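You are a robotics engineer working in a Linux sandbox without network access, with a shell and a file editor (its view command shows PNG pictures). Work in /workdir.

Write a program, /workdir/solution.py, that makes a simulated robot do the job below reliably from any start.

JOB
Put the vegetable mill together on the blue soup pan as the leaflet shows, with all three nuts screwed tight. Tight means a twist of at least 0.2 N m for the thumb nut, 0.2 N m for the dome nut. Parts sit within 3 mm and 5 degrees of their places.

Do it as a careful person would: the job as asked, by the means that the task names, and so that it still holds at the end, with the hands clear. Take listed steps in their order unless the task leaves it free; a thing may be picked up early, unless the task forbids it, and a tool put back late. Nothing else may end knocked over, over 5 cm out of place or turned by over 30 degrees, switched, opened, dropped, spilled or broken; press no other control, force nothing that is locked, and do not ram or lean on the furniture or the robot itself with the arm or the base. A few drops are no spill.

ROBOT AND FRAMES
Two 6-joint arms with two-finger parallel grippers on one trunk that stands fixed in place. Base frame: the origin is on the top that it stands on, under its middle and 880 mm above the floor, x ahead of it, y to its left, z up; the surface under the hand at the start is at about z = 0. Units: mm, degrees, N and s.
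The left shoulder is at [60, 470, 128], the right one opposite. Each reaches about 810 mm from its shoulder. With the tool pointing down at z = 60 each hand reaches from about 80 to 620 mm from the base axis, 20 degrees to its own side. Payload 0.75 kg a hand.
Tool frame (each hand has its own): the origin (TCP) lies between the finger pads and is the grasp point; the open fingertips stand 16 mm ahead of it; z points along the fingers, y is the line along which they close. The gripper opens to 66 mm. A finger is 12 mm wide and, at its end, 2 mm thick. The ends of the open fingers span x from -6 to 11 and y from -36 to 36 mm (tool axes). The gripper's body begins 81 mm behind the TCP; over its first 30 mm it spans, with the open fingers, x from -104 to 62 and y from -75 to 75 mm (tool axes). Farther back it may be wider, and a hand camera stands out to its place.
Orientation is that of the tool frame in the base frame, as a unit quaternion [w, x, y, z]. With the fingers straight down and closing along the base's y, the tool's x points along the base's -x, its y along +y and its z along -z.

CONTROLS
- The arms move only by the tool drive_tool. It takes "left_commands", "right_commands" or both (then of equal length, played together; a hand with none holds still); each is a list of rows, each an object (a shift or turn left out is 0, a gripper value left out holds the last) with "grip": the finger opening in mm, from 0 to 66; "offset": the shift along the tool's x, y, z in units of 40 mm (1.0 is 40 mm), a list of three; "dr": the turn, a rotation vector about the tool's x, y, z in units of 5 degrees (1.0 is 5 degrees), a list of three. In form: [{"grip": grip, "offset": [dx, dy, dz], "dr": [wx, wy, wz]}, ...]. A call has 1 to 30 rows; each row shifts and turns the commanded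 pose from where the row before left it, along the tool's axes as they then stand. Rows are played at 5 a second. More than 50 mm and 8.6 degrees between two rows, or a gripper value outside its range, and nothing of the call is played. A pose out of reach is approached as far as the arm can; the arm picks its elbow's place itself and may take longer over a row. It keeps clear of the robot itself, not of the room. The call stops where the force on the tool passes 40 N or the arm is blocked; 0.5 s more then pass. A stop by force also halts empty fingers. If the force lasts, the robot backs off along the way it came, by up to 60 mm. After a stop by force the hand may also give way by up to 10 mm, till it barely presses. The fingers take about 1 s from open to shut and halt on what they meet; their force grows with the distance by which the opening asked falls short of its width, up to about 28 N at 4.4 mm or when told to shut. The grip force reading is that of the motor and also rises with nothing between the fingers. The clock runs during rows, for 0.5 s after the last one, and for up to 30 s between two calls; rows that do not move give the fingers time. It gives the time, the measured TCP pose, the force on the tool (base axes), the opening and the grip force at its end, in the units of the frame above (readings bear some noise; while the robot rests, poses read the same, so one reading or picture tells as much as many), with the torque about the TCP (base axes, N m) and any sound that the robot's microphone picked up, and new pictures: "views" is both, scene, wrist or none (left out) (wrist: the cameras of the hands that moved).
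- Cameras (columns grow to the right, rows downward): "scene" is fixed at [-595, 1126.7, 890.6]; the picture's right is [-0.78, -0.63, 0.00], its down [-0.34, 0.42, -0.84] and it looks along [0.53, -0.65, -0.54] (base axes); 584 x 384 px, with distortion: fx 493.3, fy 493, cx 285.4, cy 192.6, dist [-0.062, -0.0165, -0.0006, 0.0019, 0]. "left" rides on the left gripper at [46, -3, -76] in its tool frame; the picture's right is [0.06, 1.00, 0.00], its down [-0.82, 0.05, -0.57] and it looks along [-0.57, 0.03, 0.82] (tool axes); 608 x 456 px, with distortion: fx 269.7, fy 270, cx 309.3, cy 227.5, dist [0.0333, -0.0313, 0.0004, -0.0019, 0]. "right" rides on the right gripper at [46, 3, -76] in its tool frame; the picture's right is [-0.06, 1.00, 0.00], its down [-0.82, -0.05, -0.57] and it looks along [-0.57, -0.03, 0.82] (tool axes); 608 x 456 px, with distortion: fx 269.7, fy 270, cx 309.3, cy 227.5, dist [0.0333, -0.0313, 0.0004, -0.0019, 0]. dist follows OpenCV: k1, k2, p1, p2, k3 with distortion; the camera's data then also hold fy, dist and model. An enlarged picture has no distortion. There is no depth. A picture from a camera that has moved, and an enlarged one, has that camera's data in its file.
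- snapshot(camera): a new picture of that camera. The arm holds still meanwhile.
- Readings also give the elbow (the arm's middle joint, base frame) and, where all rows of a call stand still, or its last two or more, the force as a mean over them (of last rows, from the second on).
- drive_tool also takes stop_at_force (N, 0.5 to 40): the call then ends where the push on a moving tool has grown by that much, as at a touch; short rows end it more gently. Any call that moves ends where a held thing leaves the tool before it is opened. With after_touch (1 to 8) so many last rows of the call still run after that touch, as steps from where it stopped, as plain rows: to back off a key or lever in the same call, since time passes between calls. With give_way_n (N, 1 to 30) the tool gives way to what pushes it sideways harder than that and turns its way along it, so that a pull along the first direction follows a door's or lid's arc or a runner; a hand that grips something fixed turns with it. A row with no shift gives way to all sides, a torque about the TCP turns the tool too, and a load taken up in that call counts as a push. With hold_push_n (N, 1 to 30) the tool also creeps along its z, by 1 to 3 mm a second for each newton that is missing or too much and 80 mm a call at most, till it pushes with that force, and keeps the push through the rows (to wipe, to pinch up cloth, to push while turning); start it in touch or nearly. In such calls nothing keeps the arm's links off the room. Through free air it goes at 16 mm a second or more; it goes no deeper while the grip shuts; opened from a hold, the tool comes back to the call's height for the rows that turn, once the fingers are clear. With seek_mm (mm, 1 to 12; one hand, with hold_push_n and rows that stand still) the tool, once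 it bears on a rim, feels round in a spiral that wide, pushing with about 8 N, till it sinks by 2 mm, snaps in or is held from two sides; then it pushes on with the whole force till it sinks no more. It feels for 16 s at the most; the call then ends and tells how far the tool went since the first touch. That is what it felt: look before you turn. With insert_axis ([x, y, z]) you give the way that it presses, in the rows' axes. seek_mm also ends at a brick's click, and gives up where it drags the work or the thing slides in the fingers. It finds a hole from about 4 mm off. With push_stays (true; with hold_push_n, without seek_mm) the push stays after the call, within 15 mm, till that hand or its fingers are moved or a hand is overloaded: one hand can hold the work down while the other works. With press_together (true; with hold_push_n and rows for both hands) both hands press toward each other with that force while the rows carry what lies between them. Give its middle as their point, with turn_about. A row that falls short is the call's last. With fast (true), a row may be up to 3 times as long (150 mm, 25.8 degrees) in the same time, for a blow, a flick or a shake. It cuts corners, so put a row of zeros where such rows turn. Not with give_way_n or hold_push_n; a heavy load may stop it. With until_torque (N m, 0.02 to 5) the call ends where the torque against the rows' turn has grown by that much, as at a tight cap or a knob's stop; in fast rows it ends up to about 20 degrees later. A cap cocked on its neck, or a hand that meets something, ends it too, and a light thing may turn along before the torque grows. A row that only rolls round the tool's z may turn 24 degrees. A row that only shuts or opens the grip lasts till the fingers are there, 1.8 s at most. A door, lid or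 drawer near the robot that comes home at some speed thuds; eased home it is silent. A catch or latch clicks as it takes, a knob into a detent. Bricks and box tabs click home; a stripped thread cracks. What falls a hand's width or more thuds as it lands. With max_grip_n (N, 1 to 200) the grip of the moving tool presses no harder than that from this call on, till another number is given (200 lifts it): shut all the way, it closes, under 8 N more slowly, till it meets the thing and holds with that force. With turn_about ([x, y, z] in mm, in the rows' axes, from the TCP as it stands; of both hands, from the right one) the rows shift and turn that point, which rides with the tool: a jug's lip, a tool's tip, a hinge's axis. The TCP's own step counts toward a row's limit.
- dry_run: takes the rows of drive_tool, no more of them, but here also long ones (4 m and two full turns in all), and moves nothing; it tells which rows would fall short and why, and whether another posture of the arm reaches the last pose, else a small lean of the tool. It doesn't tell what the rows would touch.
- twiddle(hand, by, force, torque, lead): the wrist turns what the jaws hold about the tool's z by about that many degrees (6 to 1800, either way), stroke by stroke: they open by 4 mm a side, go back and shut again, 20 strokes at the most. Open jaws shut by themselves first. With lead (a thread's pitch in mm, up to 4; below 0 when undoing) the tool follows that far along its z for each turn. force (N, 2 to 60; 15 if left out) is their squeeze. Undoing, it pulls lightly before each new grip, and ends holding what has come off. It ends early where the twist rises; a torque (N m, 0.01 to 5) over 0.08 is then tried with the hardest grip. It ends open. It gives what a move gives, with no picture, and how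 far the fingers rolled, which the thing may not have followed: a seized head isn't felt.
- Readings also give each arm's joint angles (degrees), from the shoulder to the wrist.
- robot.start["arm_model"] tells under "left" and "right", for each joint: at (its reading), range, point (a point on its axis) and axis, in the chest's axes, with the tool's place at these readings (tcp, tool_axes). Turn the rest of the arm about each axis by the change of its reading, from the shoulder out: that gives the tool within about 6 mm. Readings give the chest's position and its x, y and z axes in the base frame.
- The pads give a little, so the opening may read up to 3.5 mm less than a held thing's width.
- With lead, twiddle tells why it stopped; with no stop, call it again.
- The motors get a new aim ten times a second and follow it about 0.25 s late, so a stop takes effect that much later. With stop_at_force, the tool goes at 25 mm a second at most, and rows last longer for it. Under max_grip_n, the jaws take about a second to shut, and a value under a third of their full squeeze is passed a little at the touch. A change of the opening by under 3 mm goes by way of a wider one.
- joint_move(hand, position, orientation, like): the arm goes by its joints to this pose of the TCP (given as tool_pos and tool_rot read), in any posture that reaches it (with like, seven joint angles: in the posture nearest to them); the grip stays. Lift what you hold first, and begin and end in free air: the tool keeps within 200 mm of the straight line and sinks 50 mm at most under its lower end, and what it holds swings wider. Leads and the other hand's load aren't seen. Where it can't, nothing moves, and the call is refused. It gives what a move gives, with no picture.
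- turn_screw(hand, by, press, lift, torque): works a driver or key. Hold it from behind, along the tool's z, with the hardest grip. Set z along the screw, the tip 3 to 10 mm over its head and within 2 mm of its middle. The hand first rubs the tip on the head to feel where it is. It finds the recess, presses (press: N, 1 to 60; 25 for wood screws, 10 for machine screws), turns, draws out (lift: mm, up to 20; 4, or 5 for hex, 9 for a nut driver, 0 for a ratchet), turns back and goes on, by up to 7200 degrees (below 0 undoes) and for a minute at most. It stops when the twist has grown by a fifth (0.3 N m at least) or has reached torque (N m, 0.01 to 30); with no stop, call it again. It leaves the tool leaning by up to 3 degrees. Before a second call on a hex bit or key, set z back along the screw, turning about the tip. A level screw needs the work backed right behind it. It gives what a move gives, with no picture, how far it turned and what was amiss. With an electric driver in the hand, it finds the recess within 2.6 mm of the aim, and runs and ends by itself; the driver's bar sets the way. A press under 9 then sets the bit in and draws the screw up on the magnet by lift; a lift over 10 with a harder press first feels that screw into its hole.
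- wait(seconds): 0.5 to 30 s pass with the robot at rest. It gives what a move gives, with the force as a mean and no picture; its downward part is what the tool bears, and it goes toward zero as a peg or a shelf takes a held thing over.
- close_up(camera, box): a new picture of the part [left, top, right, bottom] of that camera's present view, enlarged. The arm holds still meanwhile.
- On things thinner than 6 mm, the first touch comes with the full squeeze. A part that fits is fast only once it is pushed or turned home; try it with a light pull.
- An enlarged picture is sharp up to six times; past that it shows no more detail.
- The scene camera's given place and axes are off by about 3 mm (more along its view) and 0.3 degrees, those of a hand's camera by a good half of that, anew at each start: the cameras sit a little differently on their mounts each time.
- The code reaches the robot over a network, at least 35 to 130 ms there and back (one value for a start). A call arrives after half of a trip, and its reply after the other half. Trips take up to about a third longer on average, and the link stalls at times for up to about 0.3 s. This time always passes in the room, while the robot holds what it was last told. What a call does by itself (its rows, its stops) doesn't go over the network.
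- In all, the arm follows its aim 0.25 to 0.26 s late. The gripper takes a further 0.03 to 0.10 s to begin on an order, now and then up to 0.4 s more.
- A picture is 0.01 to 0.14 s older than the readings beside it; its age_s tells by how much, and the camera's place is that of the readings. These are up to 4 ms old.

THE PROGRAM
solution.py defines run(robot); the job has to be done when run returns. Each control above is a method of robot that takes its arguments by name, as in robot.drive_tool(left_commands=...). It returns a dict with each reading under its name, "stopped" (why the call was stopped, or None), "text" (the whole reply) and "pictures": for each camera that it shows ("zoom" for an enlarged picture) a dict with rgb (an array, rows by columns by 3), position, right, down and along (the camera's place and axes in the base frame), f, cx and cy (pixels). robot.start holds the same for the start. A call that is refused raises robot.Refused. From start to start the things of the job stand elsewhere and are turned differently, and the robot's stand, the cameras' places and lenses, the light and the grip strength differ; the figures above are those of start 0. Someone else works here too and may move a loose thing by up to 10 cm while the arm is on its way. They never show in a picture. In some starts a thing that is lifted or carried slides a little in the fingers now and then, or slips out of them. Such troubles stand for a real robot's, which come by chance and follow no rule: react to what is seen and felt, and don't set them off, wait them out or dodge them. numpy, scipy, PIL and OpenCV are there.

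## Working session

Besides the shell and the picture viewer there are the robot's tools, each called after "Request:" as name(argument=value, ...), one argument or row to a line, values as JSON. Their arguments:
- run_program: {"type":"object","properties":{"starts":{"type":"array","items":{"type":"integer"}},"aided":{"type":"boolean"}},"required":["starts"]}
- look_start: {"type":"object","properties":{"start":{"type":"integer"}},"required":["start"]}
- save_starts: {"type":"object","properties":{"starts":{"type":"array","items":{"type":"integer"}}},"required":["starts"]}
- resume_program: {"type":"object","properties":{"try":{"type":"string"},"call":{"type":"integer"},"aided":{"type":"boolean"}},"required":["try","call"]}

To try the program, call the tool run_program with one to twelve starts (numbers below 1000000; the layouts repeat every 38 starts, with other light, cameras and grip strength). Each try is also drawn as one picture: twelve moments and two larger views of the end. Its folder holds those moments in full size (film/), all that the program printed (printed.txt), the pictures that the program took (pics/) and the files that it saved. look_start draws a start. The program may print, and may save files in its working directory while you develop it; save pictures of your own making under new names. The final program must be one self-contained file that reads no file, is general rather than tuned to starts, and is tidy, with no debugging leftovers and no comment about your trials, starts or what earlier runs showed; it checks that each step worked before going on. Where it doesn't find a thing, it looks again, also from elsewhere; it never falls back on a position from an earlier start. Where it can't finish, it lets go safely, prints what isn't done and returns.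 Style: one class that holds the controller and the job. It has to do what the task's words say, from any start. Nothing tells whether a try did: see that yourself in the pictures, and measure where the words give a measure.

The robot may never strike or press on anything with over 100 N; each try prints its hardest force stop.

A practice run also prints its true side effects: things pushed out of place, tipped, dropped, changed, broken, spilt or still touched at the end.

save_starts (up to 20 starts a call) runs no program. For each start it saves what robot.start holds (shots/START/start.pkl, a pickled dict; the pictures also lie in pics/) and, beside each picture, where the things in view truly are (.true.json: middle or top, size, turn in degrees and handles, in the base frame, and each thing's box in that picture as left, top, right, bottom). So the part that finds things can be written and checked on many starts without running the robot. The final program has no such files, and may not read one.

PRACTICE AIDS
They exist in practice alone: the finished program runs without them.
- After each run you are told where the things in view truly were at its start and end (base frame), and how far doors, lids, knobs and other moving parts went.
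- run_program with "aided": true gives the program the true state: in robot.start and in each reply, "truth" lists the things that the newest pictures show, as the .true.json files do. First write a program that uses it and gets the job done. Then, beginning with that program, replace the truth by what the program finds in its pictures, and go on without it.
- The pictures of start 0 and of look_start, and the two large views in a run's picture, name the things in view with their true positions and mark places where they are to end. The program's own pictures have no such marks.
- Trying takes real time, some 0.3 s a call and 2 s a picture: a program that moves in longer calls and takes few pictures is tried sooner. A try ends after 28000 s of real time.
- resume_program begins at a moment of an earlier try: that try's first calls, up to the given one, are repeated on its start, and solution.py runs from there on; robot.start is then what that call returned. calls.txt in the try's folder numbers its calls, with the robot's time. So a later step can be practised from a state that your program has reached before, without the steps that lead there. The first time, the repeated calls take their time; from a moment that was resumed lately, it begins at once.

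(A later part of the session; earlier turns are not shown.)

```bash
cd /workdir && cat src/g_job.py
```

```text
    # ------------------------------------------------------------ handling

    def expect(self, hand, *names, closely=None):
        """Look, and give up the step if one of these things is not where it should be."""
        for name in self.look(hand, *names, closely=closely):
            if self.is_bare(name) and not self.holder(name) and not self.is_fixed(name):
                self.forget(name)
            raise RuntimeError(f'the {name} is not where it was')

    def reach(self, hand, name, aim, opening):
        """Bring the open fingers to the pose that aim tells, looking at the thing on the way."""
        arm, planned = self.arms[hand], aim()
        self.withdraw(hand)
        self.grip(hand, opening)
        self.travel(hand, backed(planned, 50))
        for back in (22, 7, 0):
            self.expect(hand, name)
            change = gap(planned, aim())
            if norm(change[:3]) > 15 or deg(norm(change[3:])) > 20:
                raise RuntimeError(f'the {name} has moved')
            if not back:
                self.fit(arm.view, hand)
            arm.way_out, arm.wide = 45 - back, opening
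            self.glide(hand, backed(aim(), back))
        self.settle(hand, aim())
        self.relax(hand)

    def close_on(self, hand, name, *widths):
        self.grip(hand, 0)
        if not any(self.has(hand, width) for width in widths):
            raise RuntimeError(f'the fingers missed the {name}')

    def has(self, hand, width):
        return max(width / 3, width - 4) < self.arms[hand].opening < width + 4

    def pick(self, hand, name, grasp):
        """Take a part. A round one may turn out to have another yaw than was thought; gives the difference."""
        part, lever, yaw = PARTS[name], norm(grasp[:3, 3]), yaw_of(self.pose(name))

        def turn():
            return upright(yaw=(yaw_of(self.pose(name)) - yaw) * (len(LOOKS[name].yaws) == 1))

        def aim():
            return self.stance(name) @ inv(turn()) @ grasp

        spare = max(0, 2.5 - min(self.under_tips(aim() @ frame((x, 0, 0))) for x in (-6, 6)))
        self.reach(hand, name, lambda: lifted(aim(), spare), part.opening)
        if spare > .5 or self.tool(hand)[2, 3] > aim()[2, 3] + 2:
            self.sink(hand, aim())
        self.close_on(hand, name, part.width, *[BAR_EDGE] * (name == 'bar'))
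        if not self.has(hand, part.width):
            self.lay_flat(hand)
        self.put(name, hand, self.stance(name), spread(1 + lever / 40, 1 + lever / 40, 2, 2))
        self.arms[hand].taken_from, self.arms[hand].hold = self.pose(name), self.pose_in(hand, name)
        self.withdraw(hand)
        self.expect(hand, name)
        return turn()

    def sink(self, hand, goal):
        """Lower the tool to a pose and a little beyond, until something bears it; then ease off."""
        arm, tool, short = self.arms[hand], self.tool(hand), 0
        while (drop := min(2.5, tool[2, 3] - short - goal[2, 3] + 2)) > .5 and short < (3.2 if arm.push > 5.5 else 6):
            miss = goal[:2, 3] - tool[:2, 3]
            miss *= norm(miss) > .6
            self.glide(hand, frame(tool[:3, 3] + (*(.5 * miss), -drop), goal[:3, :3]))
            before, tool = tool, self.tool(hand)
            short = .85 * short + drop - (before[2, 3] - tool[2, 3])
            goal = frame((*(-.25 * miss), 0)) @ goal
        if short > 1:
            self.nudge(hand, (0, 0, short))

    def place(self, name, base, seat):
        """Lower a held part onto its seat, given in the frame of its base or of the counter, and let go of it there."""
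        hand, (entry, rest) = self.holder(name), (PARTS[name].entry, PARTS[name].rest) if base else (6, 0)
        arm, names = self.arms[hand], [name, 'bowl' if base == 'disc' else base] if base else [name]
        aside = frame((*self.rng.normal(size=2) * min(1, .3 * self.setbacks), 0))

        def above(height):
            mouth = self.pose(base) @ lifted(seat, entry)
            return aside @ lifted(level(mouth), mouth[2, 3] - entry + height) @ self.pose_in(name, hand)

        broad, planned = name in ('bowl', 'disc', 'paddle'), self.pose(base)
        heights = (70, 28, 8, 2) if broad and base else (28, 8, 2)
        self.travel(hand, above(entry + heights[0]))
        for height in heights[1:]:
            self.loosen(name, spread(.3, .3, .5, .5))
            self.expect(hand, *names, closely=self.pose(name)[:3, 3] if base and not broad and height == 2 else None)
            if norm(gap(planned, self.pose(base))[:3]) > 20:
                raise RuntimeError(f'the {base} has moved')
            self.settle(hand, above(entry + height), .6 if height == 2 and base else 1 + height / 10)
        self.sink(hand, above(rest if base else -6))
        arm.way_out = max(20, above(entry + 20)[2, 3] - self.tool(hand)[2, 3])
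        self.touched(name, base)
        self.expect(hand, name)
        miss, firm = gap(seat, self.pose_in(base, name)), PARTS[name].firm if base else LOOKS[name].rest
        if base and miss[2] > rest + min(5 + entry / 25, (entry - rest) / 2):
            raise RuntimeError(f'the {name} does not go home')
        self.grip(hand, arm.wide)
        seat = seat @ upright(*miss[:2], miss[2] if rest else 0, deg(miss[5]))
        self.put(name, base, self.pose(base) @ seat, spread(1.5, *firm, 2))
        self.touched(base)
        arm.way_out = 45
        self.withdraw(hand)
        self.expect(hand, name)

    def set_down(self, hand, name):
        """Lower a part where it is until something bears it, and let go."""
        self.sink(hand, lifted(self.tool(hand), -5 - self.cloud(name)[:, 2].min()))
        self.let_go(hand, name)

    def let_go(self, hand, name):
        self.grip(hand, PARTS[name].opening)
        self.put(name, None, self.pose(name), spread(3, 3, 3, 3))
        self.arms[hand].way_out = 45

    def set_aside(self, hand, name):
        """Put a part on a free place for a new grip, as if it still lay in the fingers as it was taken."""
        self.put(name, hand, self.tool(hand) @ self.arms[hand].hold, spread(2, 2, 2, 2))
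        cost, _, grasp, place = self.best_way(name, self.free_places(name), (), PARTS[name].opening, 10)
        if cost < np.inf:
            self.travel(hand, lifted(place @ grasp, 45))
            self.set_down(hand, name)
            self.withdraw(hand)
            self.expect(hand, name)

    def lay_flat(self, hand):
        """The bar has come to stand on its edge between the fingers: tip it over on a free place."""
        tip = step([0, 0, 12, np.copysign(rad(30), -self.pose('bar')[2, 1]), 0, 0])
        self.put('bar', hand, self.stance('bar'), spread(2, 2, 2, 2))
        self.withdraw(hand)
        places = [(cost, place @ tip) for cost, place in self.free_places('bar')]
        cost, _, grasp, place = self.best_way('bar', places, (), PARTS['bar'].opening, 10)
        if cost < np.inf:
            self.travel(hand, lifted(place @ grasp, 45))
            self.glide(hand, place @ grasp)
        self.let_go(hand, 'bar')
        self.forget('bar')
        raise RuntimeError('the bar stood on its edge')

    def touched(self, *names):
        """Things that were touched may have shifted a little, and so may all that bears them."""
        doubts = {'pan': (.15, 0, 0, .1), 'bowl': (.7, 0, 0, .5), 'disc': (.3, 0, 0, 0), 'paddle': (.3, .1, .7, 4)}
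        for name in {each for name in names for each in self.bearers(name)} - set(SHOULDER):
            self.loosen(name, spread(*doubts.get(name, (.5, .7, 1, 1))))

    def off_seat(self, name):
        """The nearest seat of a part, and the step from there to where it is."""
        part = PARTS[name]
        misses = [(seat, gap(seat, self.pose_in(part.on, name))) for seat in part.seats]
        return min(misses, key=lambda entry: norm(entry[1][:2]) + abs(deg(entry[1][5])))

    def seated(self, name):
        part, miss = PARTS[name], self.off_seat(name)[1]
        offs = norm(miss[:2]), deg(norm(miss[3:5])), abs(deg(miss[5]))
        return -3 < miss[2] < part.rest + 2.5 and all(off < most for off, most in zip(offs, part.play))

    def slide(self, name, goal, by, grasps, width, opening):
        """Shift a thing, gripped by this part of it, to a pose on what bears it, without lifting it."""
        base = self.things[name].on
        _, hand, grasp, _ = self.best_way(by, [(0, self.pose(base) @ goal @ self.pose_in(name, by))], grasps, opening, 10)
        if hand is None:
            raise RuntimeError(f'no hand can shift the {name}')
        self.reach(hand, by, lambda: self.pose(by) @ grasp, opening)
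        self.close_on(hand, by, width)
        for _ in range(4):
            self.loosen(name, spread(1.5, 0, 0, 1.5))
            self.expect(hand, name)
            before, move = self.tool(hand), level(self.pose(base) @ goal) @ inv(level(self.pose(name)))
            miss = gap(goal, self.pose_in(base, name))
            if norm(miss[:2]) < .7 and abs(deg(miss[5])) < .7 or base is None and norm(miss[:2]) < 3:
                break
            self.glide(hand, move @ before, 4)
            self.moved(name, level(self.tool(hand) @ inv(before) @ self.pose(name)) @ inv(level(self.pose(name))))
        self.touched(name)
        self.withdraw(hand)
        self.expect(hand, name)

    # ------------------------------------------------------------ nuts and crank

    def round_nut(self, hand, name):
        """The pose of the tool at the start of a stroke."""
        return plumb(hand, carry(self.pose(name), (0, 0, 21)), -STROKE)

    def screw(self, hand, name):
        """Run a nut down, stroke by stroke, until it bears well over the twist asked for. The dome nut has to show that
        in two grips; as it nears the crank, the knob gets more room, so that the crank does not lag on its square."""
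        arm, log, dome = self.arms[hand], self.nuts[name], name == 'dome'
        watched = ('bowl', 'crank')[:1 + dome]
        others = self.pose(watched[-1])
        self.reach(hand, name, lambda: self.round_nut(hand, name), 38)
        for _ in range(20):
            self.keep_post(OTHER[hand])
            if dome and len(log.idle) == 6:
                self.grip(OTHER[hand], 34)
            self.close_on(hand, name, PARTS[name].width)
            start, height = deg(arm.joints[5]), self.round_nut(hand, name)[2, 3]
            if log.snug:
                self.tighten(hand, log, 3 * dome, height - 3.5)
            else:
                self.run_down(hand, log, 7 * dome)
            self.grip(hand, 38)
            self.turned(name, deg(arm.joints[5]) - start, 10, lead=1)
            self.touched(*watched)
            self.loosen('bowl', spread(1, 0, 0, 4) * log.snug)
            self.glide(hand, lifted(self.tool(hand), height + 6 - self.tool(hand)[2, 3]))
            self.roll(hand, -STROKE - self.wrist_angle(hand))
            self.expect(hand, name, *watched)
            miss = self.off_seat(name)[1]
            if not self.is_fixed(name) and (norm(miss[:2]) > 5 or miss[2] > 12):
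                self.done.remove(name)
                raise RuntimeError(f'the {name} has left its thread')
            log.proofs *= miss[2] < 2.5 or len(log.idle) > 5
            if log.proofs > dome:
                return
            if norm(self.off_seat('bowl')[1][:2]) > 5 or abs(deg(gap(others, self.pose(watched[-1]))[5])) > 25:
                break
            self.settle(hand, self.round_nut(hand, name), 1)
            self.relax(hand)
        raise RuntimeError(f'the {name} does not go down')

    def run_down(self, hand, log, press):
        """One stroke with a loose nut. Pressed down, the paddle stays put instead of turning in the crank's play."""
        self.bear_down(hand, press)
        log.snug = self.roll(hand, STROKE - self.wrist_angle(hand), 11.5, until_torque=.12)
        if not log.snug:
            log.idle.append(self.arms[hand].twist)
            log.steps = 0
            self.bear_down(hand, -press)

    def tighten(self, hand, log, press, lowest):
        """Turn a snug nut on in small steps, reading the twist beyond the wrist's own friction. The fingers slip over the
        nut's crests and bite between them; the longer they only slip, the less margin is asked for."""
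        twists = [0]
        self.bear_down(hand, press)
        while len(twists) < (25 if max(twists) > .09 else 9):
            self.roll(hand, 4, rest=2)
            twists.append(self.arms[hand].twist - np.median(log.idle))
            log.steps += 1
            bears = np.mean(sorted(twists)[-2:]) > TIGHT * max(1.1, 1.6 - log.steps / 100)
            log.proofs += bears
            if bears or self.tool(hand)[2, 3] < lowest:
                break
        self.bear_down(hand, -press)
        log.snug = max(twists) > .09

    def spin(self, yaw, within):
        """Turn the crank to this yaw in the bowl by its dome nut: clockwise, so that the nut only gets tighter,
        and pressing, so that the bowl stays on the pan. The crank is then looked at as it lies across the picture."""
        for _ in range(12):
            angle = (yaw_of(self.pose_in('bowl', 'crank')) - yaw + within) % 360 - within
            if angle < within:
                return
            hand, angle = self.turner(self.pose('dome')[:3, 3])[1], min(angle - 8 * (angle > 20), 2 * STROKE)
            self.reach(hand, 'dome', lambda: self.round_nut(hand, 'dome'), 38)
            self.close_on(hand, 'dome', PARTS['dome'].width)
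            self.bear_down(hand, 3)
            if not self.roll(hand, angle, 8, until_torque=.25):
                self.bear_down(hand, -3)
            self.turned('paddle', angle, 5)
            self.touched('dome')
            self.withdraw(hand)
            across = self.wrist_angle(hand) + yaw_of(self.tool(hand)) - yaw_of(self.pose('crank')) - 90
            self.roll(hand, wrapped(across, 180) - self.wrist_angle(hand))
            self.expect(hand, 'crank')
        raise RuntimeError('the crank does not turn')

    def hold_crank(self):
        """Set the second hand's fingers on either side of the knob, so that the paddle cannot turn with the nut."""
        if (yaw := self.better_yaw('crank', 5)) is not None:
            self.spin(yaw - yaw_of(self.pose('bowl')), 6)
        yaws = [yaw_of(self.pose('crank'))]
        cost, hand, _, grasp = self.knob_hold(self.pose('paddle')[:3, 3], yaws, self.obstacles('crank'))
        if cost == np.inf:
            raise RuntimeError('no hand reaches the knob')

        def aim():
            return upright(*self.pose('paddle')[:3, 3], yaw_of(self.pose('crank'))) @ grasp

        self.reach(hand, 'crank', aim, 56)
        self.arms[hand].post = aim()
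        self.keep_post(hand)
        self.grip(hand, 27)

    # ------------------------------------------------------------ the steps of the job

    def get_bearings(self):
        """Find everything. A part that seems sunk into what bears it shows that some fit was false."""
        for hand, arm in self.arms.items():
            self.follow(hand, through([arm.joints, raised(hand, arm.joints, 325)], 40))
        self.find(*LOOKS)
        self.need('board', 'pan', 'bowl')
        places = {name: self.pose(name)[:3, 3] for name in PARTS if name in self.things}
        if self.setbacks < 4 and any(place[2] < self.footing(place)[0] - 7.5 for place in places.values()):
            self.hints.update(places)
            self.forget_all()
            raise RuntimeError('the views do not agree')

    def bring_pan_near(self):
        """Draw the empty pan a little way if the hands could not do all the work where it stands."""
        self.need('pan')
        pan = self.pose('pan')
        if self.pan_home is None or norm(pan[:3, 3] - self.pan_home) > 50:
            self.pan_home = pan[:3, 3]
        best = min(self.ease_of(pan @ seat) for seat in PARTS['bowl'].seats), pan
        for distance, way in product((15, 30, 43, 70, 100), range(0, 360, 20)):
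            goal = frame(self.pan_home + rz(rad(way))[:, 0] * distance, pan[:3, :3])
            price = (4 if distance < 50 else 40) + norm(goal[:3, 3] - pan[:3, 3]) / 20
            if price < best[0] and self.room_at('pan', [goal])[0] > 7:
                best = cheapest([best, *((price + self.ease_of(goal @ seat), goal) for seat in PARTS['bowl'].seats)])
        if (goal := best[1]) is not pan:
            if hand := self.holder('bowl'):
                self.place('bowl', None, self.arms[hand].taken_from)
            way = np.arctan2(*gap(pan, goal)[1::-1])
            sides = {angle: 3 * abs(np.sin(rad(angle) - way)) - np.cos(rad(angle) - way) + 1
                     for angle in range(0, 360, 10) if abs(wrapped(angle, 180)) >= 30}
            self.slide('pan', goal, 'pan', on_wall(85, 80, 0, sides), 4.5, 34)

    def move(self, name):
        hand, grasp, base, seat = self.next_move(name)
        if not self.holder(name):
            seat = seat @ self.pick(hand, name, grasp)
        self.place(name, base, seat)

    def install(self, name):
        """Bring a part to its seat; where one hand cannot, by way of a free place on the counter."""
        part = PARTS[name]
        if self.holder(name) and self.setbacks % 4 == 3:
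            self.set_aside(self.holder(name), name)
        for _ in range(8):
            self.need(name, part.on)
            if self.seated(name) and not self.holder(name):
                if self.things[name].on is None:
                    self.put(name, part.on, self.pose(name), spread(1, 1, 1, 1))
                self.done += [name] * (name not in self.done)
                return
            self.move(name)
        raise RuntimeError(f'the {name} does not stay on its seat')

    def fasten(self, name):
        if name not in self.done:
            self.install(name)
        miss = self.off_seat('bowl')[1]
        if norm(miss[:2]) > 4 or abs(deg(miss[5])) > 8:
            self.centre_bowl()
        if name == 'dome':
            self.hold_crank()
        self.screw(self.turner(self.pose(name)[:3, 3])[1], name)
        self.free_hands()

    def align_crank(self):
        """The crank has some play on the paddle's square; share that between the two."""
        self.spin(np.clip(deg(self.off_seat('crank')[1][5]) / 2, -2.5, 2.5), 1.5)

    def fit_bowl(self):
        self.bring_pan_near()
        self.install('bowl')

    def fit_paddle(self):
        """The crank will point as the paddle does; take a new grip if its knob would face away from the second hand."""
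        self.install('paddle')
        if self.setbacks < 3 and self.better_yaw('paddle', 2.5) is not None:
            self.done.remove('paddle')
            self.move('paddle')
            self.install('paddle')

    def fit_crank(self):
        """The paddle turns freely, so see first how its square stands."""
        if 'crank' not in self.done and not self.holder('crank'):
            self.inspect('paddle', dots(range(20, 56, 5), 0, 26), dots(0, range(-55, -19, 5), 18))
        self.install('crank')

    def centre_bowl(self):
        """See from the sides how the bowl sits on the pan, and shift it by its bar until it sits true."""
        for tolerance in np.arange(1.4, 2.3, .2):
            self.inspect('pan', circle(86, 6, 40), circle(88, 45, 40), dots((-115, 115), range(-15, 16, 10), 69), views=3)
            seat, miss = self.off_seat('bowl')
            if norm(miss[:2]) < tolerance and abs(deg(miss[5])) < 1.5 * tolerance:
                return
            self.slide('bowl', seat, 'bar', BESIDE_HUB, PARTS['bar'].width, PARTS['bar'].opening)
        raise RuntimeError('the bowl does not sit true on the pan')

    def free_hands(self):
        """Draw both hands out of the work; a part that has left the fingers has to be found anew."""
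        for hand in sorted(SHOULDER, key=lambda hand: self.arms[hand].post is not None):
            load = self.load(hand)
            if load and not self.has(hand, PARTS[load].width):
                self.forget(load)
            self.withdraw(hand)

    def attempt(self, action, *arguments):
        for self.setbacks in range(11):
            try:
                self.free_hands()
                return action(*arguments)
            except (RuntimeError, LookupError, ValueError) as trouble:
                print(f'Setback: {trouble}.')
        raise RuntimeError('too many setbacks')

    def steps(self):
        return [('look round', self.get_bearings), ('put the bowl on the pan', self.fit_bowl),
                ('put the disc in place', self.install, 'disc'), ('put the paddle in place', self.fit_paddle),
                ('put the spring in place', self.install, 'spring'), ('put the bar in place', self.install, 'bar'),
                *[(f'screw thumb {name} tight', self.fasten, name) for name in NUTS],
                ('put the crank in place', self.fit_crank), ('screw the dome nut tight', self.fasten, 'dome'),
                ('turn the crank along the bar', self.align_crank), ('centre the bowl', self.centre_bowl)]

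    def leave(self):
        """Put back whatever is still held, and take both hands away."""
        for hand, arm in self.arms.items():
            if (name := self.load(hand)) and self.setbacks < 2:
                self.place(name, None, arm.taken_from)
            elif name:
                (self.set_down if self.setbacks < 5 else self.let_go)(hand, name)
        for hand in sorted(SHOULDER, key=lambda hand: self.arms[hand].parked):
            self.park(hand)

    def work(self):
        steps = self.steps()
        try:
            while steps:
                self.attempt(*steps[0][1:])
                steps.pop(0)
        except RuntimeError:
            print('Not done: ' + '; '.join(step[0] for step in steps) + '.')
        try:
            self.attempt(self.leave)
        except RuntimeError:
            print('Not done: take the hands away.')


def run(robot):
    Mill(robot).work()
```

```bash
cd /workdir && cat src/d_control.py
```

```text
# ---------------------------------------------------------------- the robot

# An arm's unknown errors: joint zeros, the place and tilt of its base, sag under its weight, play that changes
# as it moves, and the place and tilt of its camera.
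PLAY = rad([.08, .1, .1, .15, .15, .15])
ARM_ERRORS = np.r_[[.04] * 6, [6] * 3, [.004] * 3, [.008] * 4, PLAY, [1.7] * 3, [.003] * 3]
USUAL_SAG = rad([0, .15, .5, .2])
FITS, FITS_WELL = .45, .6


class Mill:
    """The controller and the job. Whatever goes wrong in a step raises RuntimeError, and the step is tried anew."""

    def __init__(self, robot):
        self.robot, self.rng = robot, np.random.default_rng(0)
        self.things, self.lost, self.hints, self.done, self.setbacks, self.pan_home = {}, {}, {}, [], 0, None
        self.nuts = {name: SimpleNamespace(snug=False, idle=[.06], steps=0, proofs=0) for name in (*NUTS, 'dome')}
        sizes = {**{hand: len(ARM_ERRORS) for hand in SHOULDER}, **{name: 6 for name in SHAPES}}
        self.slots = dict(zip(sizes, np.split(np.arange(sum(sizes.values())), np.cumsum(list(sizes.values())))))
        self.arms = {}
        for hand in SHOULDER:
            tool, picture = read_pose(robot.start, hand), robot.start['pictures'][hand]
            self.arms[hand] = SimpleNamespace(
                command=tool, joints=inverse(hand, tool), lag=np.zeros(6), in_step=True, parked=False, post=None,
                way_out=0, wide=66, view=view_of(picture, hand, 66), mount=inv(tool) @ camera_pose(picture))
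        self.forget_all()
        self.take_readings(robot.start)

    # ------------------------------------------------------------ driving the soft joints

    def call(self, control, **arguments):
        try:
            reply = getattr(self.robot, control)(**arguments)
        except self.robot.Refused as refusal:
            raise RuntimeError(f'{control} was refused') from refusal
        if 'left_tool_pos' in reply:
            self.take_readings(reply)
        return reply

    def take_readings(self, reply):
        for hand, arm in self.arms.items():
            tool = read_pose(reply, hand)
            self.note_joints(hand, inverse(hand, tool))
            force, torque = np.array(reply[hand + '_contact_force']), np.array(reply[hand + '_torque'])
            wrench = np.r_[force / 1000, torque - np.cross(tool[:3, 2] * HAND_LENGTH, force / 1000)]
            arm.felt_lag = np.clip(-jacobian(hand, arm.joints).T @ wrench / JOINT_STIFFNESS, -JOINT_STICTION, JOINT_STICTION)
            arm.opening, arm.push, arm.twist = reply[hand + '_opening'], force[2], -torque @ tool[:3, 2]

    def drive(self, hand, rows, **options):
        """Play rows. Tells whether the stop that was asked for came; any other stop is a trouble."""
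        arm = self.arms[hand]
        for first in range(0, len(rows), 30):
            reply = self.call('drive_tool', **{hand + '_commands': rows[first:first + 30]}, **options)
            if reply['stopped'] or 'out of reach' in reply['text']:
                arm.command, arm.lag, arm.in_step = forward(hand, arm.joints), arm.felt_lag, False
                if 'torque grew' in str(reply['stopped']):
                    return True
                raise RuntimeError(reply['stopped'] or f'the {hand} hand fell short')
        return False

    def command(self, hand, path, **options):
        """Lead the commanded pose through these postures, keeping book of how far each joint trails it."""
        arm, rows = self.arms[hand], []
        last, lag, before = inverse(hand, arm.command), arm.lag, arm.joints
        sag = last - before - lag
        for joints in np.clip(path, JOINT_MIN, JOINT_MAX):
            whole = gap(arm.command, forward(hand, joints))
            count = int(np.ceil(max(1e-6, norm(whole[:3]) / 44, deg(norm(whole[3:])) / 7.5)))
            for posture in np.linspace(last, joints, count + 1)[1:]:
                change, arm.command = gap(arm.command, forward(hand, posture)), forward(hand, posture)
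                rows.append({'offset': (change[:3] / 40).tolist(), 'dr': (deg(change[3:]) / 5).tolist()})
            lag, last = np.clip(lag + joints - last, -JOINT_STICTION, JOINT_STICTION), joints
        self.drive(hand, rows, **options)
        stuck = np.clip(last - sag - arm.joints, -JOINT_STICTION, JOINT_STICTION)
        arm.lag = np.where(np.abs(arm.joints - before) > rad(.3), lag, stuck)

    def follow(self, hand, path, **options):
        """Make the joints themselves pass these postures: the command runs ahead of them by sag and stiction."""
        arm, commands = self.arms[hand], []
        lag, aim = arm.lag, arm.joints
        sag = inverse(hand, arm.command) - aim - lag
        for joints in path:
            way = np.sign(joints - aim) * (np.abs(joints - aim) > rad(.04))
            lag = np.where(way, way * np.maximum(lag * way, .85 * JOINT_STICTION), lag)
            aim = np.where(way, joints, aim)
            commands.append(aim + sag + lag)
        arm.parked = False
        self.command(hand, commands, **options)

    def glide(self, hand, tool, pace=12, **options):
        """Go straight to a true pose of the tool."""
        start = forward(hand, self.arms[hand].joints)
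        change = gap(start, within_reach(hand, self.reading_for(hand, tool)))
        count = int(max(1, np.ceil(norm(change[:3]) / pace), np.ceil(deg(norm(change[3:])) / 4)))
        path = [inverse(hand, start @ step(change * share)) for share in np.linspace(0, 1, count + 1)[1:]]
        if np.abs(np.diff([self.arms[hand].joints, *path], axis=0)).max() > 1:
            raise RuntimeError(f'the {hand} wrist would flip')
        self.follow(hand, path, **options)

    def settle(self, hand, tool, within=.7):
        """The joints stick and slip, so each move ends a little off; try again, asking a little less each time."""
        for most in within * np.linspace(1, 2.2, 7):
            now = self.tool(hand)
            if self.arms[hand].push > 18 and now[2, 3] > tool[2, 3]:
                tool = lifted(tool, now[2, 3] - tool[2, 3] + 2)
            miss = now[:3, 3] - tool[:3, 3]
            if norm(miss[:2]) < most and abs(miss[2]) < min(2 * most, within + 1) and deg(norm(gap(now, tool)[3:])) < most:
                break
            self.glide(hand, tool)

    def relax(self, hand):
        """Take the pull off the joints, so that they do not creep on."""
        self.command(hand, [inverse(hand, self.arms[hand].command) - self.arms[hand].lag])

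    def keep_post(self, hand):
        """Bring a waiting hand back if it has crept away."""
        arm = self.arms[hand]
        if arm.post is not None:
            if norm(gap(self.tool(hand), arm.post)[:3]) > 3:
                self.glide(hand, arm.post)
            self.relax(hand)

    def nudge(self, hand, shift):
        """Shift the command alone: in touch, this presses or eases."""
        joints = inverse(hand, self.arms[hand].command)
        self.command(hand, [joints + np.linalg.solve(jacobian(hand, joints), np.r_[shift, 0, 0, 0])])

    def bear_down(self, hand, force):
        """Shift the command so that the tool, held fast, presses down with that much more force."""
        arm = self.arms[hand]
        if force:
            give = jacobian(hand, arm.joints)[2] / 1000 * force / JOINT_STIFFNESS
            self.command(hand, [inverse(hand, arm.command) - give])

    def roll(self, hand, angle, pace=22, rest=0, **options):
        """Turn the last joint alone by that many degrees; clockwise, seen from the wrist, above 0."""
        arm, count = self.arms[hand], max(1, int(np.ceil(abs(angle) / pace)))
        arm.command = arm.command @ upright(yaw=angle)
        return self.drive(hand, [{'dr': [0, 0, float(angle / count / 5)]}] * count + [{}] * rest, **options)

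    def wrist_angle(self, hand):
        return deg(inverse(hand, self.arms[hand].command)[5])

    def grip(self, hand, opening):
        self.drive(hand, [{'grip': opening}, {}])

    def bring_in_step(self, hand):
        """After a stop the commanded pose is known only roughly; a move by the joints sets it anew."""
        arm = self.arms[hand]
        if not arm.in_step:
            turn = np.roll(Rotation.from_matrix(arm.command[:3, :3]).as_quat(), 1)
            self.call('joint_move', hand=hand, position=arm.command[:3, 3].tolist(), orientation=turn.tolist())
            arm.lag, arm.in_step = arm.felt_lag, True

    # ------------------------------------------------------------ where everything is

    def note_joints(self, hand, joints):
        """A moving arm forgets its play, and a resting one creeps on toward its command."""
        arm, slots = self.arms[hand], self.slots[hand][16:22]
        way = np.abs(joints - arm.joints).sum()
        kept = np.exp(-way / .6 - min(.08, 8 * way))
        self.state[slots] *= kept
        self.covariance[slots] *= kept
        self.covariance[:, slots] *= kept
        self.covariance[slots, slots] += (1 - kept ** 2) * (PLAY * (3 if self.load(hand) == 'bowl' else 1)) ** 2
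        arm.lag = np.clip(arm.lag + arm.joints - joints, -JOINT_STICTION, JOINT_STICTION)
        arm.joints, arm.levers = joints, jacobian(hand, joints)[2, 1:5]

    def tool(self, hand, joints=None, state=None):
        """The true pose of the tool at a reading of the joints."""
        arm, errors = self.arms[hand], (self.state if state is None else state)[self.slots[hand]]
        levers = arm.levers if joints is None else jacobian(hand, joints)[2, 1:5]
        joints = (arm.joints if joints is None else joints) + errors[:6] + errors[16:22]
        joints[1:5] -= errors[12:16] * levers / [500, 300, 200, 200]
        return frame(SHOULDER[hand]) @ step(errors[6:12]) @ frame(-SHOULDER[hand]) @ forward(hand, joints)

    def reading_for(self, hand, tool):
        reading = tool
        for _ in range(5):
            reading = reading @ inv(self.tool(hand, inverse(hand, reading))) @ tool
        return reading

    def eye(self, hand, state=None):
        state = self.state if state is None else state
        return self.tool(hand, state=state) @ self.arms[hand].mount @ step(state[self.slots[hand][22:]])

    def pose(self, name, state=None):
        state = self.state if state is None else state
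        if name is None:
            return np.eye(4)
        if name in SHOULDER:
            return self.tool(name, state=state)
        thing = self.things[name]
        return self.pose(thing.on, state) @ thing.pose @ step(state[self.slots[name]])

    def pose_in(self, base, name):
        return inv(self.pose(base)) @ self.pose(name)

    def bearers(self, name):
        """The thing, what it rides on, and so on."""
        return [] if name is None else [name] if name in SHOULDER else [name] + self.bearers(self.things[name].on)

    def holder(self, name):
        return self.things[name].on if name in self.things and self.things[name].on in SHOULDER else None

    def put(self, name, on, pose, doubt):
        """Enter a thing anew, at this pose in the base frame, as riding on a part, on a hand or on nothing."""
        slots = self.slots[name]
        self.things[name] = SimpleNamespace(on=on, pose=inv(self.pose(on)) @ pose)
        self.state[slots] = self.covariance[slots] = self.covariance[:, slots] = 0
        self.loosen(name, doubt)

    def loosen(self, name, doubt):
        self.covariance[self.slots[name], self.slots[name]] += doubt ** 2

    def moved(self, name, change):
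        """Note that a thing was moved by this change, given in the base frame."""
        thing = self.things[name]
        base = self.pose(thing.on)
        self.things[name] = SimpleNamespace(on=thing.on, pose=inv(base) @ change @ base @ thing.pose)

    def turned(self, name, angle, doubt, lead=0):
        """Note that a part was turned clockwise by about that angle."""
        pose = self.pose(name)
        self.moved(name, pose @ upright(z=-lead * angle / 360, yaw=-angle) @ inv(pose))
        self.loosen(name, spread(.3, .5, .5, doubt))

    def swung(self, name, angle):
        """Note that a held part has swung round the line between the pads, or a loose bar round its length."""
        hand = self.holder(name)
        pivot = backed(self.tool(hand), -9) if hand else self.pose(name) @ upright(z=4, yaw=90)
        self.moved(name, pivot @ frame((0, 0, 0), ry(rad(angle))) @ inv(pivot))

    def forget(self, name):
        self.lost[name], self.hints[name] = self.pose(name), self.pose(name)[:3, 3]
        self.done = [each for each in self.done if each != name]
        del self.things[name]

    def forget_all(self):
        size = sum(map(len, self.slots.values()))
        self.state, self.covariance, self.things = np.zeros(size), np.zeros((size, size)), {}
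        for hand, arm in self.arms.items():
            slots, arm.views = self.slots[hand], 0
            self.state[slots[12:16]], self.covariance[slots, slots] = USUAL_SAG, ARM_ERRORS ** 2

    def beliefs(self):
        return self.state.copy(), self.covariance.copy(), dict(self.things)

    def believe(self, beliefs):
        self.state, self.covariance, self.things = map(copy.copy, beliefs)

    def sighting(self, hand, name):
        """The thing's pose in the camera's axes, and how that changes with the filter's state."""
        def seen(state):
            return inv(self.eye(hand, state)) @ self.pose(name, state)
        pose, slopes = seen(self.state), np.zeros((6, len(self.state)))
        for slot in np.unique(np.concatenate([self.slots[each] for each in self.bearers(name) + [hand]])):
            change = inv(pose) @ seen(self.state + 1e-5 * (np.arange(len(self.state)) == slot))
            slopes[:, slot] = 1e5 * np.r_[change[:3, 3], change[2, 1], change[0, 2], change[1, 0]]
        return pose, slopes

    def learn(self, slopes, information, vector):
        shared = self.covariance @ slopes.T
        gain = shared @ inv(np.eye(6) + information @ slopes @ shared)
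        self.state = self.state + gain @ vector
        covariance = self.covariance - gain @ information @ shared.T
        self.covariance = (covariance + covariance.T) / 2
```

```bash
cd /workdir && cat src/e_looking.py
```

```text
    # ------------------------------------------------------------ looking

    def picture(self, hand, at=None, times=3):
        """A view of that hand's camera; with a point, an enlarged one around it."""
        arm = self.arms[hand]
        if at is None:
            picture = self.call('snapshot', camera=hand)['pictures'][hand]
        else:
            half = arm.view.size / 2 / times
            middle = np.clip(pixels(arm.view, carry(inv(self.eye(hand)), at)), half, arm.view.size - half)
            corners = np.r_[middle - half, middle + half].astype(int).tolist()
            picture = self.call('close_up', camera=hand, box=corners)['pictures']['zoom']
        self.note_joints(hand, inverse(hand, camera_pose(picture) @ inv(arm.mount)))
        view = view_of(picture, hand, arm.opening)
        if at is None:
            arm.view = view
        return view

    def outline(self, view, name):
        """A function that gives the visible part of a thing's outline for its pose in the camera's axes."""
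        hand, model = view.hand, SHAPES.get(name, view.fingers)
        others = [(inv(self.pose(other)) @ self.eye(hand) if hand in self.bearers(other) else None,
                   self.pose_in(other, name), SHAPES.get(other, view.fingers))
                  for other in [*self.things, hand] if other != name]

        def visible(pose):
            eye = inv(pose)[:3, 3]
            samples = np.vstack([model.edges] + [flanks(eye, *tube) for tube in model.tubes])
            samples = samples[in_picture(view, carry(pose, samples[:, :3]))]
            if name != hand:
                samples = samples[~hidden(samples[:, :3], eye, model)]
            for camera, relative, other in others:
                relative = relative if camera is None else camera @ pose
                samples = samples[~hidden(carry(relative, samples[:, :3]), carry(relative, eye), other)]
            return samples
        return visible

    def in_sight(self, view, name):
        return len(self.outline(view, name)(inv(self.eye(view.hand)) @ self.pose(name)))

    def fit(self, view, name, least=10):
        """Fit a thing's outline and learn from it if it fits. Gives the share of the outline that does; that of the
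        mill's bowl, which is often steel against steel, counts more."""
        before, weight = self.beliefs(), 1.2 if name == 'bowl' and name in self.done else 1
        for last in (False, True):
            pose, slopes = self.sighting(view.hand, name)
            sight = pose[:3, 3] @ pose[:3, :3] / norm(pose[:3, 3])
            blur = max(0, norm(pose[:3, 3]) - 130) * .003
            scatter = np.diag(spread(.12 + blur, .12 + blur, .05, .1) ** 2)
            scatter[:3, :3] += np.outer(sight, sight) * (2 * blur) ** 2
            fit = fit_outline(view, pose, slopes @ self.covariance @ slopes.T + scatter, self.outline(view, name), self.rng)
            quality = weight * fit.quality if fit and fit.count >= least and fit.surprise < 5 else 0
            if quality < FITS:
                self.believe(before)
                break
            final = last or fit.width < 6
            share = inv(np.eye(6) + fit.information @ scatter) * (1 if final else .02)
            self.learn(slopes, share @ fit.information, share @ fit.vector)
            if final:
                break
        view.fits[name] = quality
        return quality

    def track(self, view, name):
        """Fit a thing that may have shifted, ever more loosely until it fits well; coils half fit in many ways.
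        A held part may also have swung between the pads, and a fallen bar may lean."""
        before, best, hand = self.beliefs(), (0, 0, None), self.holder(name)
        firm = PARTS[name].firm if name in self.done else LOOKS[name].rest if self.things[name].on is None else (1.5, 2)
        firm = np.minimum(firm, (1.5, .3 if name == 'paddle' and 'bar' in self.done else 2))
        enough = .82 if name == 'spring' or hand else FITS_WELL
        slacks = (0, 0, 0, .7, .7, .7, .7, 2) if name == 'spring' else (0, 1, 3)
        swings = (10, -10, 20, -20, 32, -32) if hand and name != 'spring' else ()
        if self.may_lean(name):
            swings = (10, -10, 25, -25, 40, -40, 55, -55)
        for slack, swing in [*product(slacks, [0]), *product([2], swings)]:
            if swing == 10 and best[1] >= FITS_WELL:
                break
            if swing:
                self.swung(name, swing)
            self.loosen(name, slack * spread(2, *firm, 3))
            quality = self.fit(view, name)
            score = quality - .04 * slack - .06 * bool(swing)
            best = max(best, (score, quality, self.beliefs()), key=lambda entry: entry[0])
            self.believe(before)
            if quality >= enough:
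                break
        if best[1] >= FITS:
            self.believe(best[2])
        view.fits[name] = best[1]
        return best[1] >= FITS

    def tie(self, view, name):
        """Fit a big thing first. If it fits poorly, the arm may be farther off than is thought: loaded, or newly posed."""
        before, best, slots = self.beliefs(), (0, 0, self.beliefs()), self.slots[view.hand][16:22]
        for slack in (0, 3, 7, 7):
            self.covariance[slots, slots] += (slack * PLAY) ** 2
            quality = self.fit(view, name, 25)
            if quality >= (FITS_WELL if slack else FITS):
                best = max(best, (quality - .012 * slack, quality, self.beliefs()), key=lambda entry: entry[0])
            self.believe(before)
            if best[0] > 1.1 * FITS_WELL:
                break
        self.believe(best[2])
        view.fits[name] = best[1]
        return best[1] >= FITS_WELL

    def find_turn(self, view, name, pace, *riders):
        """See how a part has turned, with those that ride on it."""
        before, best = self.beliefs(), (FITS, self.beliefs())
        for angle in range(0, 360, pace):
            self.turned(name, angle, pace / 2)
            qualities = [self.fit(view, each, 25) for each in (*riders, name)]
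            quality = np.mean(qualities) * (qualities[0] >= FITS)
            best = max(best, (quality + .04 * (angle == 0), self.beliefs()), key=lambda option: option[0])
            self.believe(before)
            if riders and angle == 0 and quality > 1.15 * FITS_WELL:
                break
        self.believe(best[1])

    def look(self, hand, *names, closely=None):
        """Take a picture and learn from all that it shows. Gives those of the named things that it does not show."""
        view = self.picture(hand)
        counts = {name: self.in_sight(view, name) for name in self.things if name in names or name not in self.covered()}
        count, big = max((counts.get(name, 0) * (not self.holder(name)), name) for name in ('pan', 'bowl', 'board'))
        found = {big: True} if count >= 60 and self.tie(view, big) else {}
        if 'crank' in names and 'crank' in self.done:
            self.loosen('crank', spread(.5, .5, 3, 1))
            self.find_turn(view, 'paddle', 15, 'crank')
        if 'paddle' in names and 'bar' in self.done and not self.load(hand):
            self.find_turn(view, 'paddle', 15)
        if 'spring' in names and self.is_loose('spring'):
            self.find_turn(view, 'spring', 30)
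        for name in sorted(set(counts) - set(found), key=lambda name: (-counts[name] * (1 if name in names else 2), name)):
            if name in names:
                found[name] = self.track(view, name)
            elif counts[name] >= 25:
                self.fit(view, name, 25)
        if 'bar' in self.done and counts['bar'] >= 60 and view.fits['bar'] < FITS:
            self.find_turn(view, 'bowl', 10, 'bar')
        for name, count in counts.items():
            if self.is_loose(name) and view.fits.get(name, 1) < FITS and count > len(SHAPES[name].edges) / 3:
                found[name] = self.spot(view, name)
        if closely is not None:
            view = self.picture(hand, closely, 2.2)
            for name in names:
                found[name] = self.track(view, name) or found.get(name)
        if 'bar' in self.done:
            self.keep_upright('paddle')
        return [name for name in names if not found.get(name) and counts[name] >= 20]

    def keep_upright(self, name):
        """Learn from the fact that a part can hardly lean on its seat."""
        information = np.diag([0, 0, 0, 1, 1, 0]) / rad(.5) ** 2
        self.learn(np.eye(len(self.state))[self.slots[name]], information, -information @ self.off_seat(name)[1])

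    def is_bare(self, name):
        return all(thing.on != name for thing in self.things.values())

    def is_loose(self, name):
        return name in SPOTTED and self.things[name].on is None and self.is_bare(name)

    def may_lean(self, name):
        """The bar, once it has fallen, may lean on something or stand on its edge."""
        return name == 'bar' and name in self.lost and (name not in self.things or self.is_loose(name))

    def is_fixed(self, name):
        """Whether a part is on the mill for good; a nut is once it has run some turns down its thread."""
        return name in self.done and (name not in self.nuts or len(self.nuts[name].idle) > 3)

    def covered(self):
        return [name for name, cover in (('disc', 'paddle'), ('spring', 'bar')) if cover in self.done]

    def in_colour(self, view):
        if view.colours is None:
            view.colours = colour_maps(view, self.clear_of_fingers(view))
        return view

    def agreement(self, view, name):
        """How well the colours suit a thing where it is thought to be: its worst cue, from -1 to 1."""
        eye, colours, cues = self.eye(view.hand), self.in_colour(view).colours, []
        for colour, *sets in LOOKS[name].cues:
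            means = []
            for sign, points in ((sign, carry(self.pose(name), each)) for sign, each in zip(BOTH, sets) if len(each)):
                shown = in_picture(view, carry(inv(eye), points)) & ~self.screened(points, eye[:3, 3], [name, 'board'])
                columns, rows = np.rint(pixels(view, carry(inv(eye), points[shown]))).astype(int).T
                weight = colours['any'][rows, columns].sum()
                means.append(sign * colours[colour][rows, columns].sum() / max(weight, .6 * len(points)))
            cues.append(np.mean(means))
        return min(cues)

    def clear_of_fingers(self, view):
        """The picture's mask: 1 where the fingers leave the view free."""
        rows, columns = np.mgrid[0:view.size[1]:4, 0:view.size[0]:4]
        matrix = np.r_[np.c_[np.diag(view.focal), view.centre], [[0, 0, 1]]]
        rays = cv2.undistortPoints(np.c_[columns.ravel(), rows.ravel()].astype('f4')[:, None], matrix, np.array(view.lens))
        mount = self.arms[view.hand].mount
        free = ~hidden(carry(mount, 200 * np.c_[rays[:, 0], np.ones(rows.size)]), mount[:3, 3], view.fingers)
        return cv2.resize(cv2.erode(free.reshape(rows.shape).astype('f4'), np.ones((3, 3))), tuple(view.size))

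    def screened(self, points, eye, but=()):
        """Which points other things hide from the eye."""
        result = np.zeros(len(points), bool)
        for name in self.things:
            if name not in but:
                inward = inv(self.pose(name))
                result |= hidden(carry(inward, points), carry(inward, eye), SHAPES[name])
        return result

    def footing(self, point):
        """The height of what bears a thing at this point, and the doubt about that."""
        if 'board' not in self.things:
            return 4.5, 5
        outside = (np.abs(carry(inv(self.pose('board')), point)[:2]) - [137.5, 125]).max()
        return (4.5, 5) if abs(outside) < 12 else (0, 0) if outside > 0 else (9, 0)

    def on_counter(self, points):
        """Which points lie in the work area, between the counter's edge and the appliances behind the board."""
        back = self.pose('board')[0, 3] + 145 if 'board' in self.things else 520
        return (points[..., 0] > -50) & (points[..., 0] < back) & (np.abs(points[..., 1] - 170) < 640)

    def try_places(self, view, name, poses, doubt, colours=True):
        """See whether a thing that is sought stands in about one of these poses."""
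        before, best = self.beliefs(), (FITS_WELL, self.beliefs())
        for pose in poses:
            self.put(name, None, pose, doubt)
            quality = self.fit(view, name, 25)
            if quality > best[0] and (not colours or self.agreement(view, name) > -.08):
                best = quality, self.beliefs()
            self.believe(before)
        self.believe(best[1])

    def try_seats(self, view, name):
        """See whether a part that was lost near a seat has come to rest on it; the paddle may also lean beside it."""
        part = PARTS.get(name)
        if part and name in self.lost and part.on in self.things:
            seat = min((self.pose(part.on) @ seat for seat in part.seats), key=lambda seat: norm(seat - self.lost[name]))
            if norm((seat - self.lost[name])[:2, 3]) < 90:
                stances = [upright(z=part.rest)] + [LEANING_PADDLE] * (name == 'paddle')
                yaws = range(0, LOOKS[name].period, 15) if len(LOOKS[name].yaws) > 1 else [0]
                poses = [seat @ upright(yaw=yaw) @ stance for yaw in yaws for stance in stances]
                self.try_places(view, name, poses, spread(4, 2, 4, 8), colours=False)

    def spot(self, view, name):
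        """Search a view for a thing by its colours and prove it by its outline."""
        hand, look, eye = view.hand, LOOKS[name], self.eye(view.hand)
        middle = np.array([0, 0, SHAPES[name].cloud[:, 2].mean()])
        floor = 0 if look.size >= 60 and name != 'bar' else 5
        twins = [self.pose(other)[:3, 3] for other in self.things if other != name and LOOKS[other] is look]
        options = [(score, pose) for score, pose in proposals(self.in_colour(view), eye, look, floor)
                   if self.on_counter(pose[:3, 3])
                   and all(norm(pose[:2, 3] - point[:2]) > 20 for point in twins)
                   and (look.size >= 60 or not self.screened(carry(pose, [middle + (0, 0, 4)]), eye[:3, 3], [name])[0])]
        before, best, close_up = self.beliefs(), (0, None), None
        rolls = (0, 50, -50, 90) if self.may_lean(name) else [0]
        for (_, pose), roll in product(options[:3], rolls):
            if look.size < 30 and close_up is None:
                close_up = self.picture(hand, carry(pose, middle + (30 * (name == 'crank'), 0, 0)), 3 + (name != 'crank'))
            self.anchor(hand, name, pose, middle, floor == 5)
            if roll:
                self.swung(name, roll)
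                self.loosen(name, np.r_[0, 2, 2, rad([12, 0, 0])])
            quality = self.fit(close_up or view, name, len(SHAPES[name].edges) / 3.5)
            agreement = self.agreement(view, name)
            if quality >= .5 and agreement + quality - FITS_WELL >= look.agrees and quality + agreement / 3 > best[0]:
                best = quality + agreement / 3, self.beliefs()
            elif quality >= FITS_WELL:
                self.hints[name] = pose[:3, 3]
            self.believe(before)
        if best[1]:
            self.believe(best[1])
            view.fits[name] = best[0]
        return best[1] is not None

    def anchor(self, hand, name, pose, middle, stand):
        """Tie a thing to the line of sight on which it was spotted. It is entered anew if it was not expected there."""
        look, eye = LOOKS[name], self.eye(hand)[:3, 3]
        height, doubt = self.footing(pose[:3, 3]) if stand else (pose[2, 3], 0)
        sight = carry(pose, middle) - eye
        pose = frame(sight * (height - pose[2, 3]) / sight[2]) @ pose
        for anew in (name not in self.things, True):
            if anew:
                self.put(name, self.things[name].on if name in self.things else None, pose,
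                         spread(60, np.hypot(look.rest[0], doubt), look.rest[1], 30 if len(look.yaws) > 1 else 8))
            known = self.pose(name)
            yaw = wrapped(yaw_of(pose) - yaw_of(known), look.period) if len(look.yaws) > 1 else 0
            across = np.eye(3) - np.outer(sight, sight) / (sight @ sight)
            lever = np.c_[known[:3, :3], known[:3, :3] @ np.cross(np.eye(3), middle).T]
            information = lever.T @ across @ lever / (2.5 + look.size / 25) ** 2
            information[5, 5] += (len(look.yaws) > 1) / rad(look.period / len(look.yaws) / 2 + 2) ** 2
            miss = np.r_[(pose[:3, 3] - known[:3, 3]) @ known[:3, :3], 0, 0, rad(yaw)]
            slopes = self.sighting(hand, name)[1]
            doubts = slopes @ self.covariance @ slopes.T
            if anew or miss @ information @ inv(np.eye(6) + doubts @ information) @ miss < 16:
                return self.learn(slopes, information, information @ miss)

    def vague(self, hand, name):
        """Whether the camera knows too little of where to expect a thing to trust its outline alone."""
        slopes = self.sighting(hand, name)[1][:3]
        return np.trace(slopes @ self.covariance @ slopes.T) > 15 ** 2

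    def beside_board(self):
        """Where the search for the leaflet begins: to the right of the board, facing it."""
        return upright(*self.pose('board')[:2, 3] - (107, 366), 0, -90)

    def survey(self, hand):
        """Take a picture, tie the arm to the known things in it, then spot the others."""
        arm, view = self.arms[hand], self.picture(hand)
        for name in [name for name in LOOKS if name in self.things and name not in self.covered()]:
            if not self.holder(name) and self.in_sight(view, name) >= 25:
                vague = self.vague(hand, name)
                if (vague or self.fit(view, name, 25) < FITS) and self.is_loose(name) and not (vague and name in NUTS):
                    self.spot(view, name)
        for name in [name for name in SPOTTED if name not in self.things]:
            self.try_seats(view, name)
        for name in [name for name in SPOTTED if name not in self.things]:
            if name == 'board' and not arm.views and max(view.fits.values(), default=0) < FITS:
                continue
            if name not in NUTS or not any(self.vague(hand, nut) for nut in NUTS if nut in self.things):
                if not self.spot(view, name) and name in self.lost:
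                    self.try_places(view, name, [self.lost[name]], spread(3, 2, 3, 5))
        if 'board' in self.things and 'leaflet' not in self.things:
            self.hints['leaflet'] = self.beside_board()[:3, 3]
            self.try_places(view, 'leaflet', [self.beside_board()], np.r_[10, 18, 1, rad([.5, .5, 4.5])])
        arm.views += max(view.fits.values(), default=0) >= FITS_WELL
```

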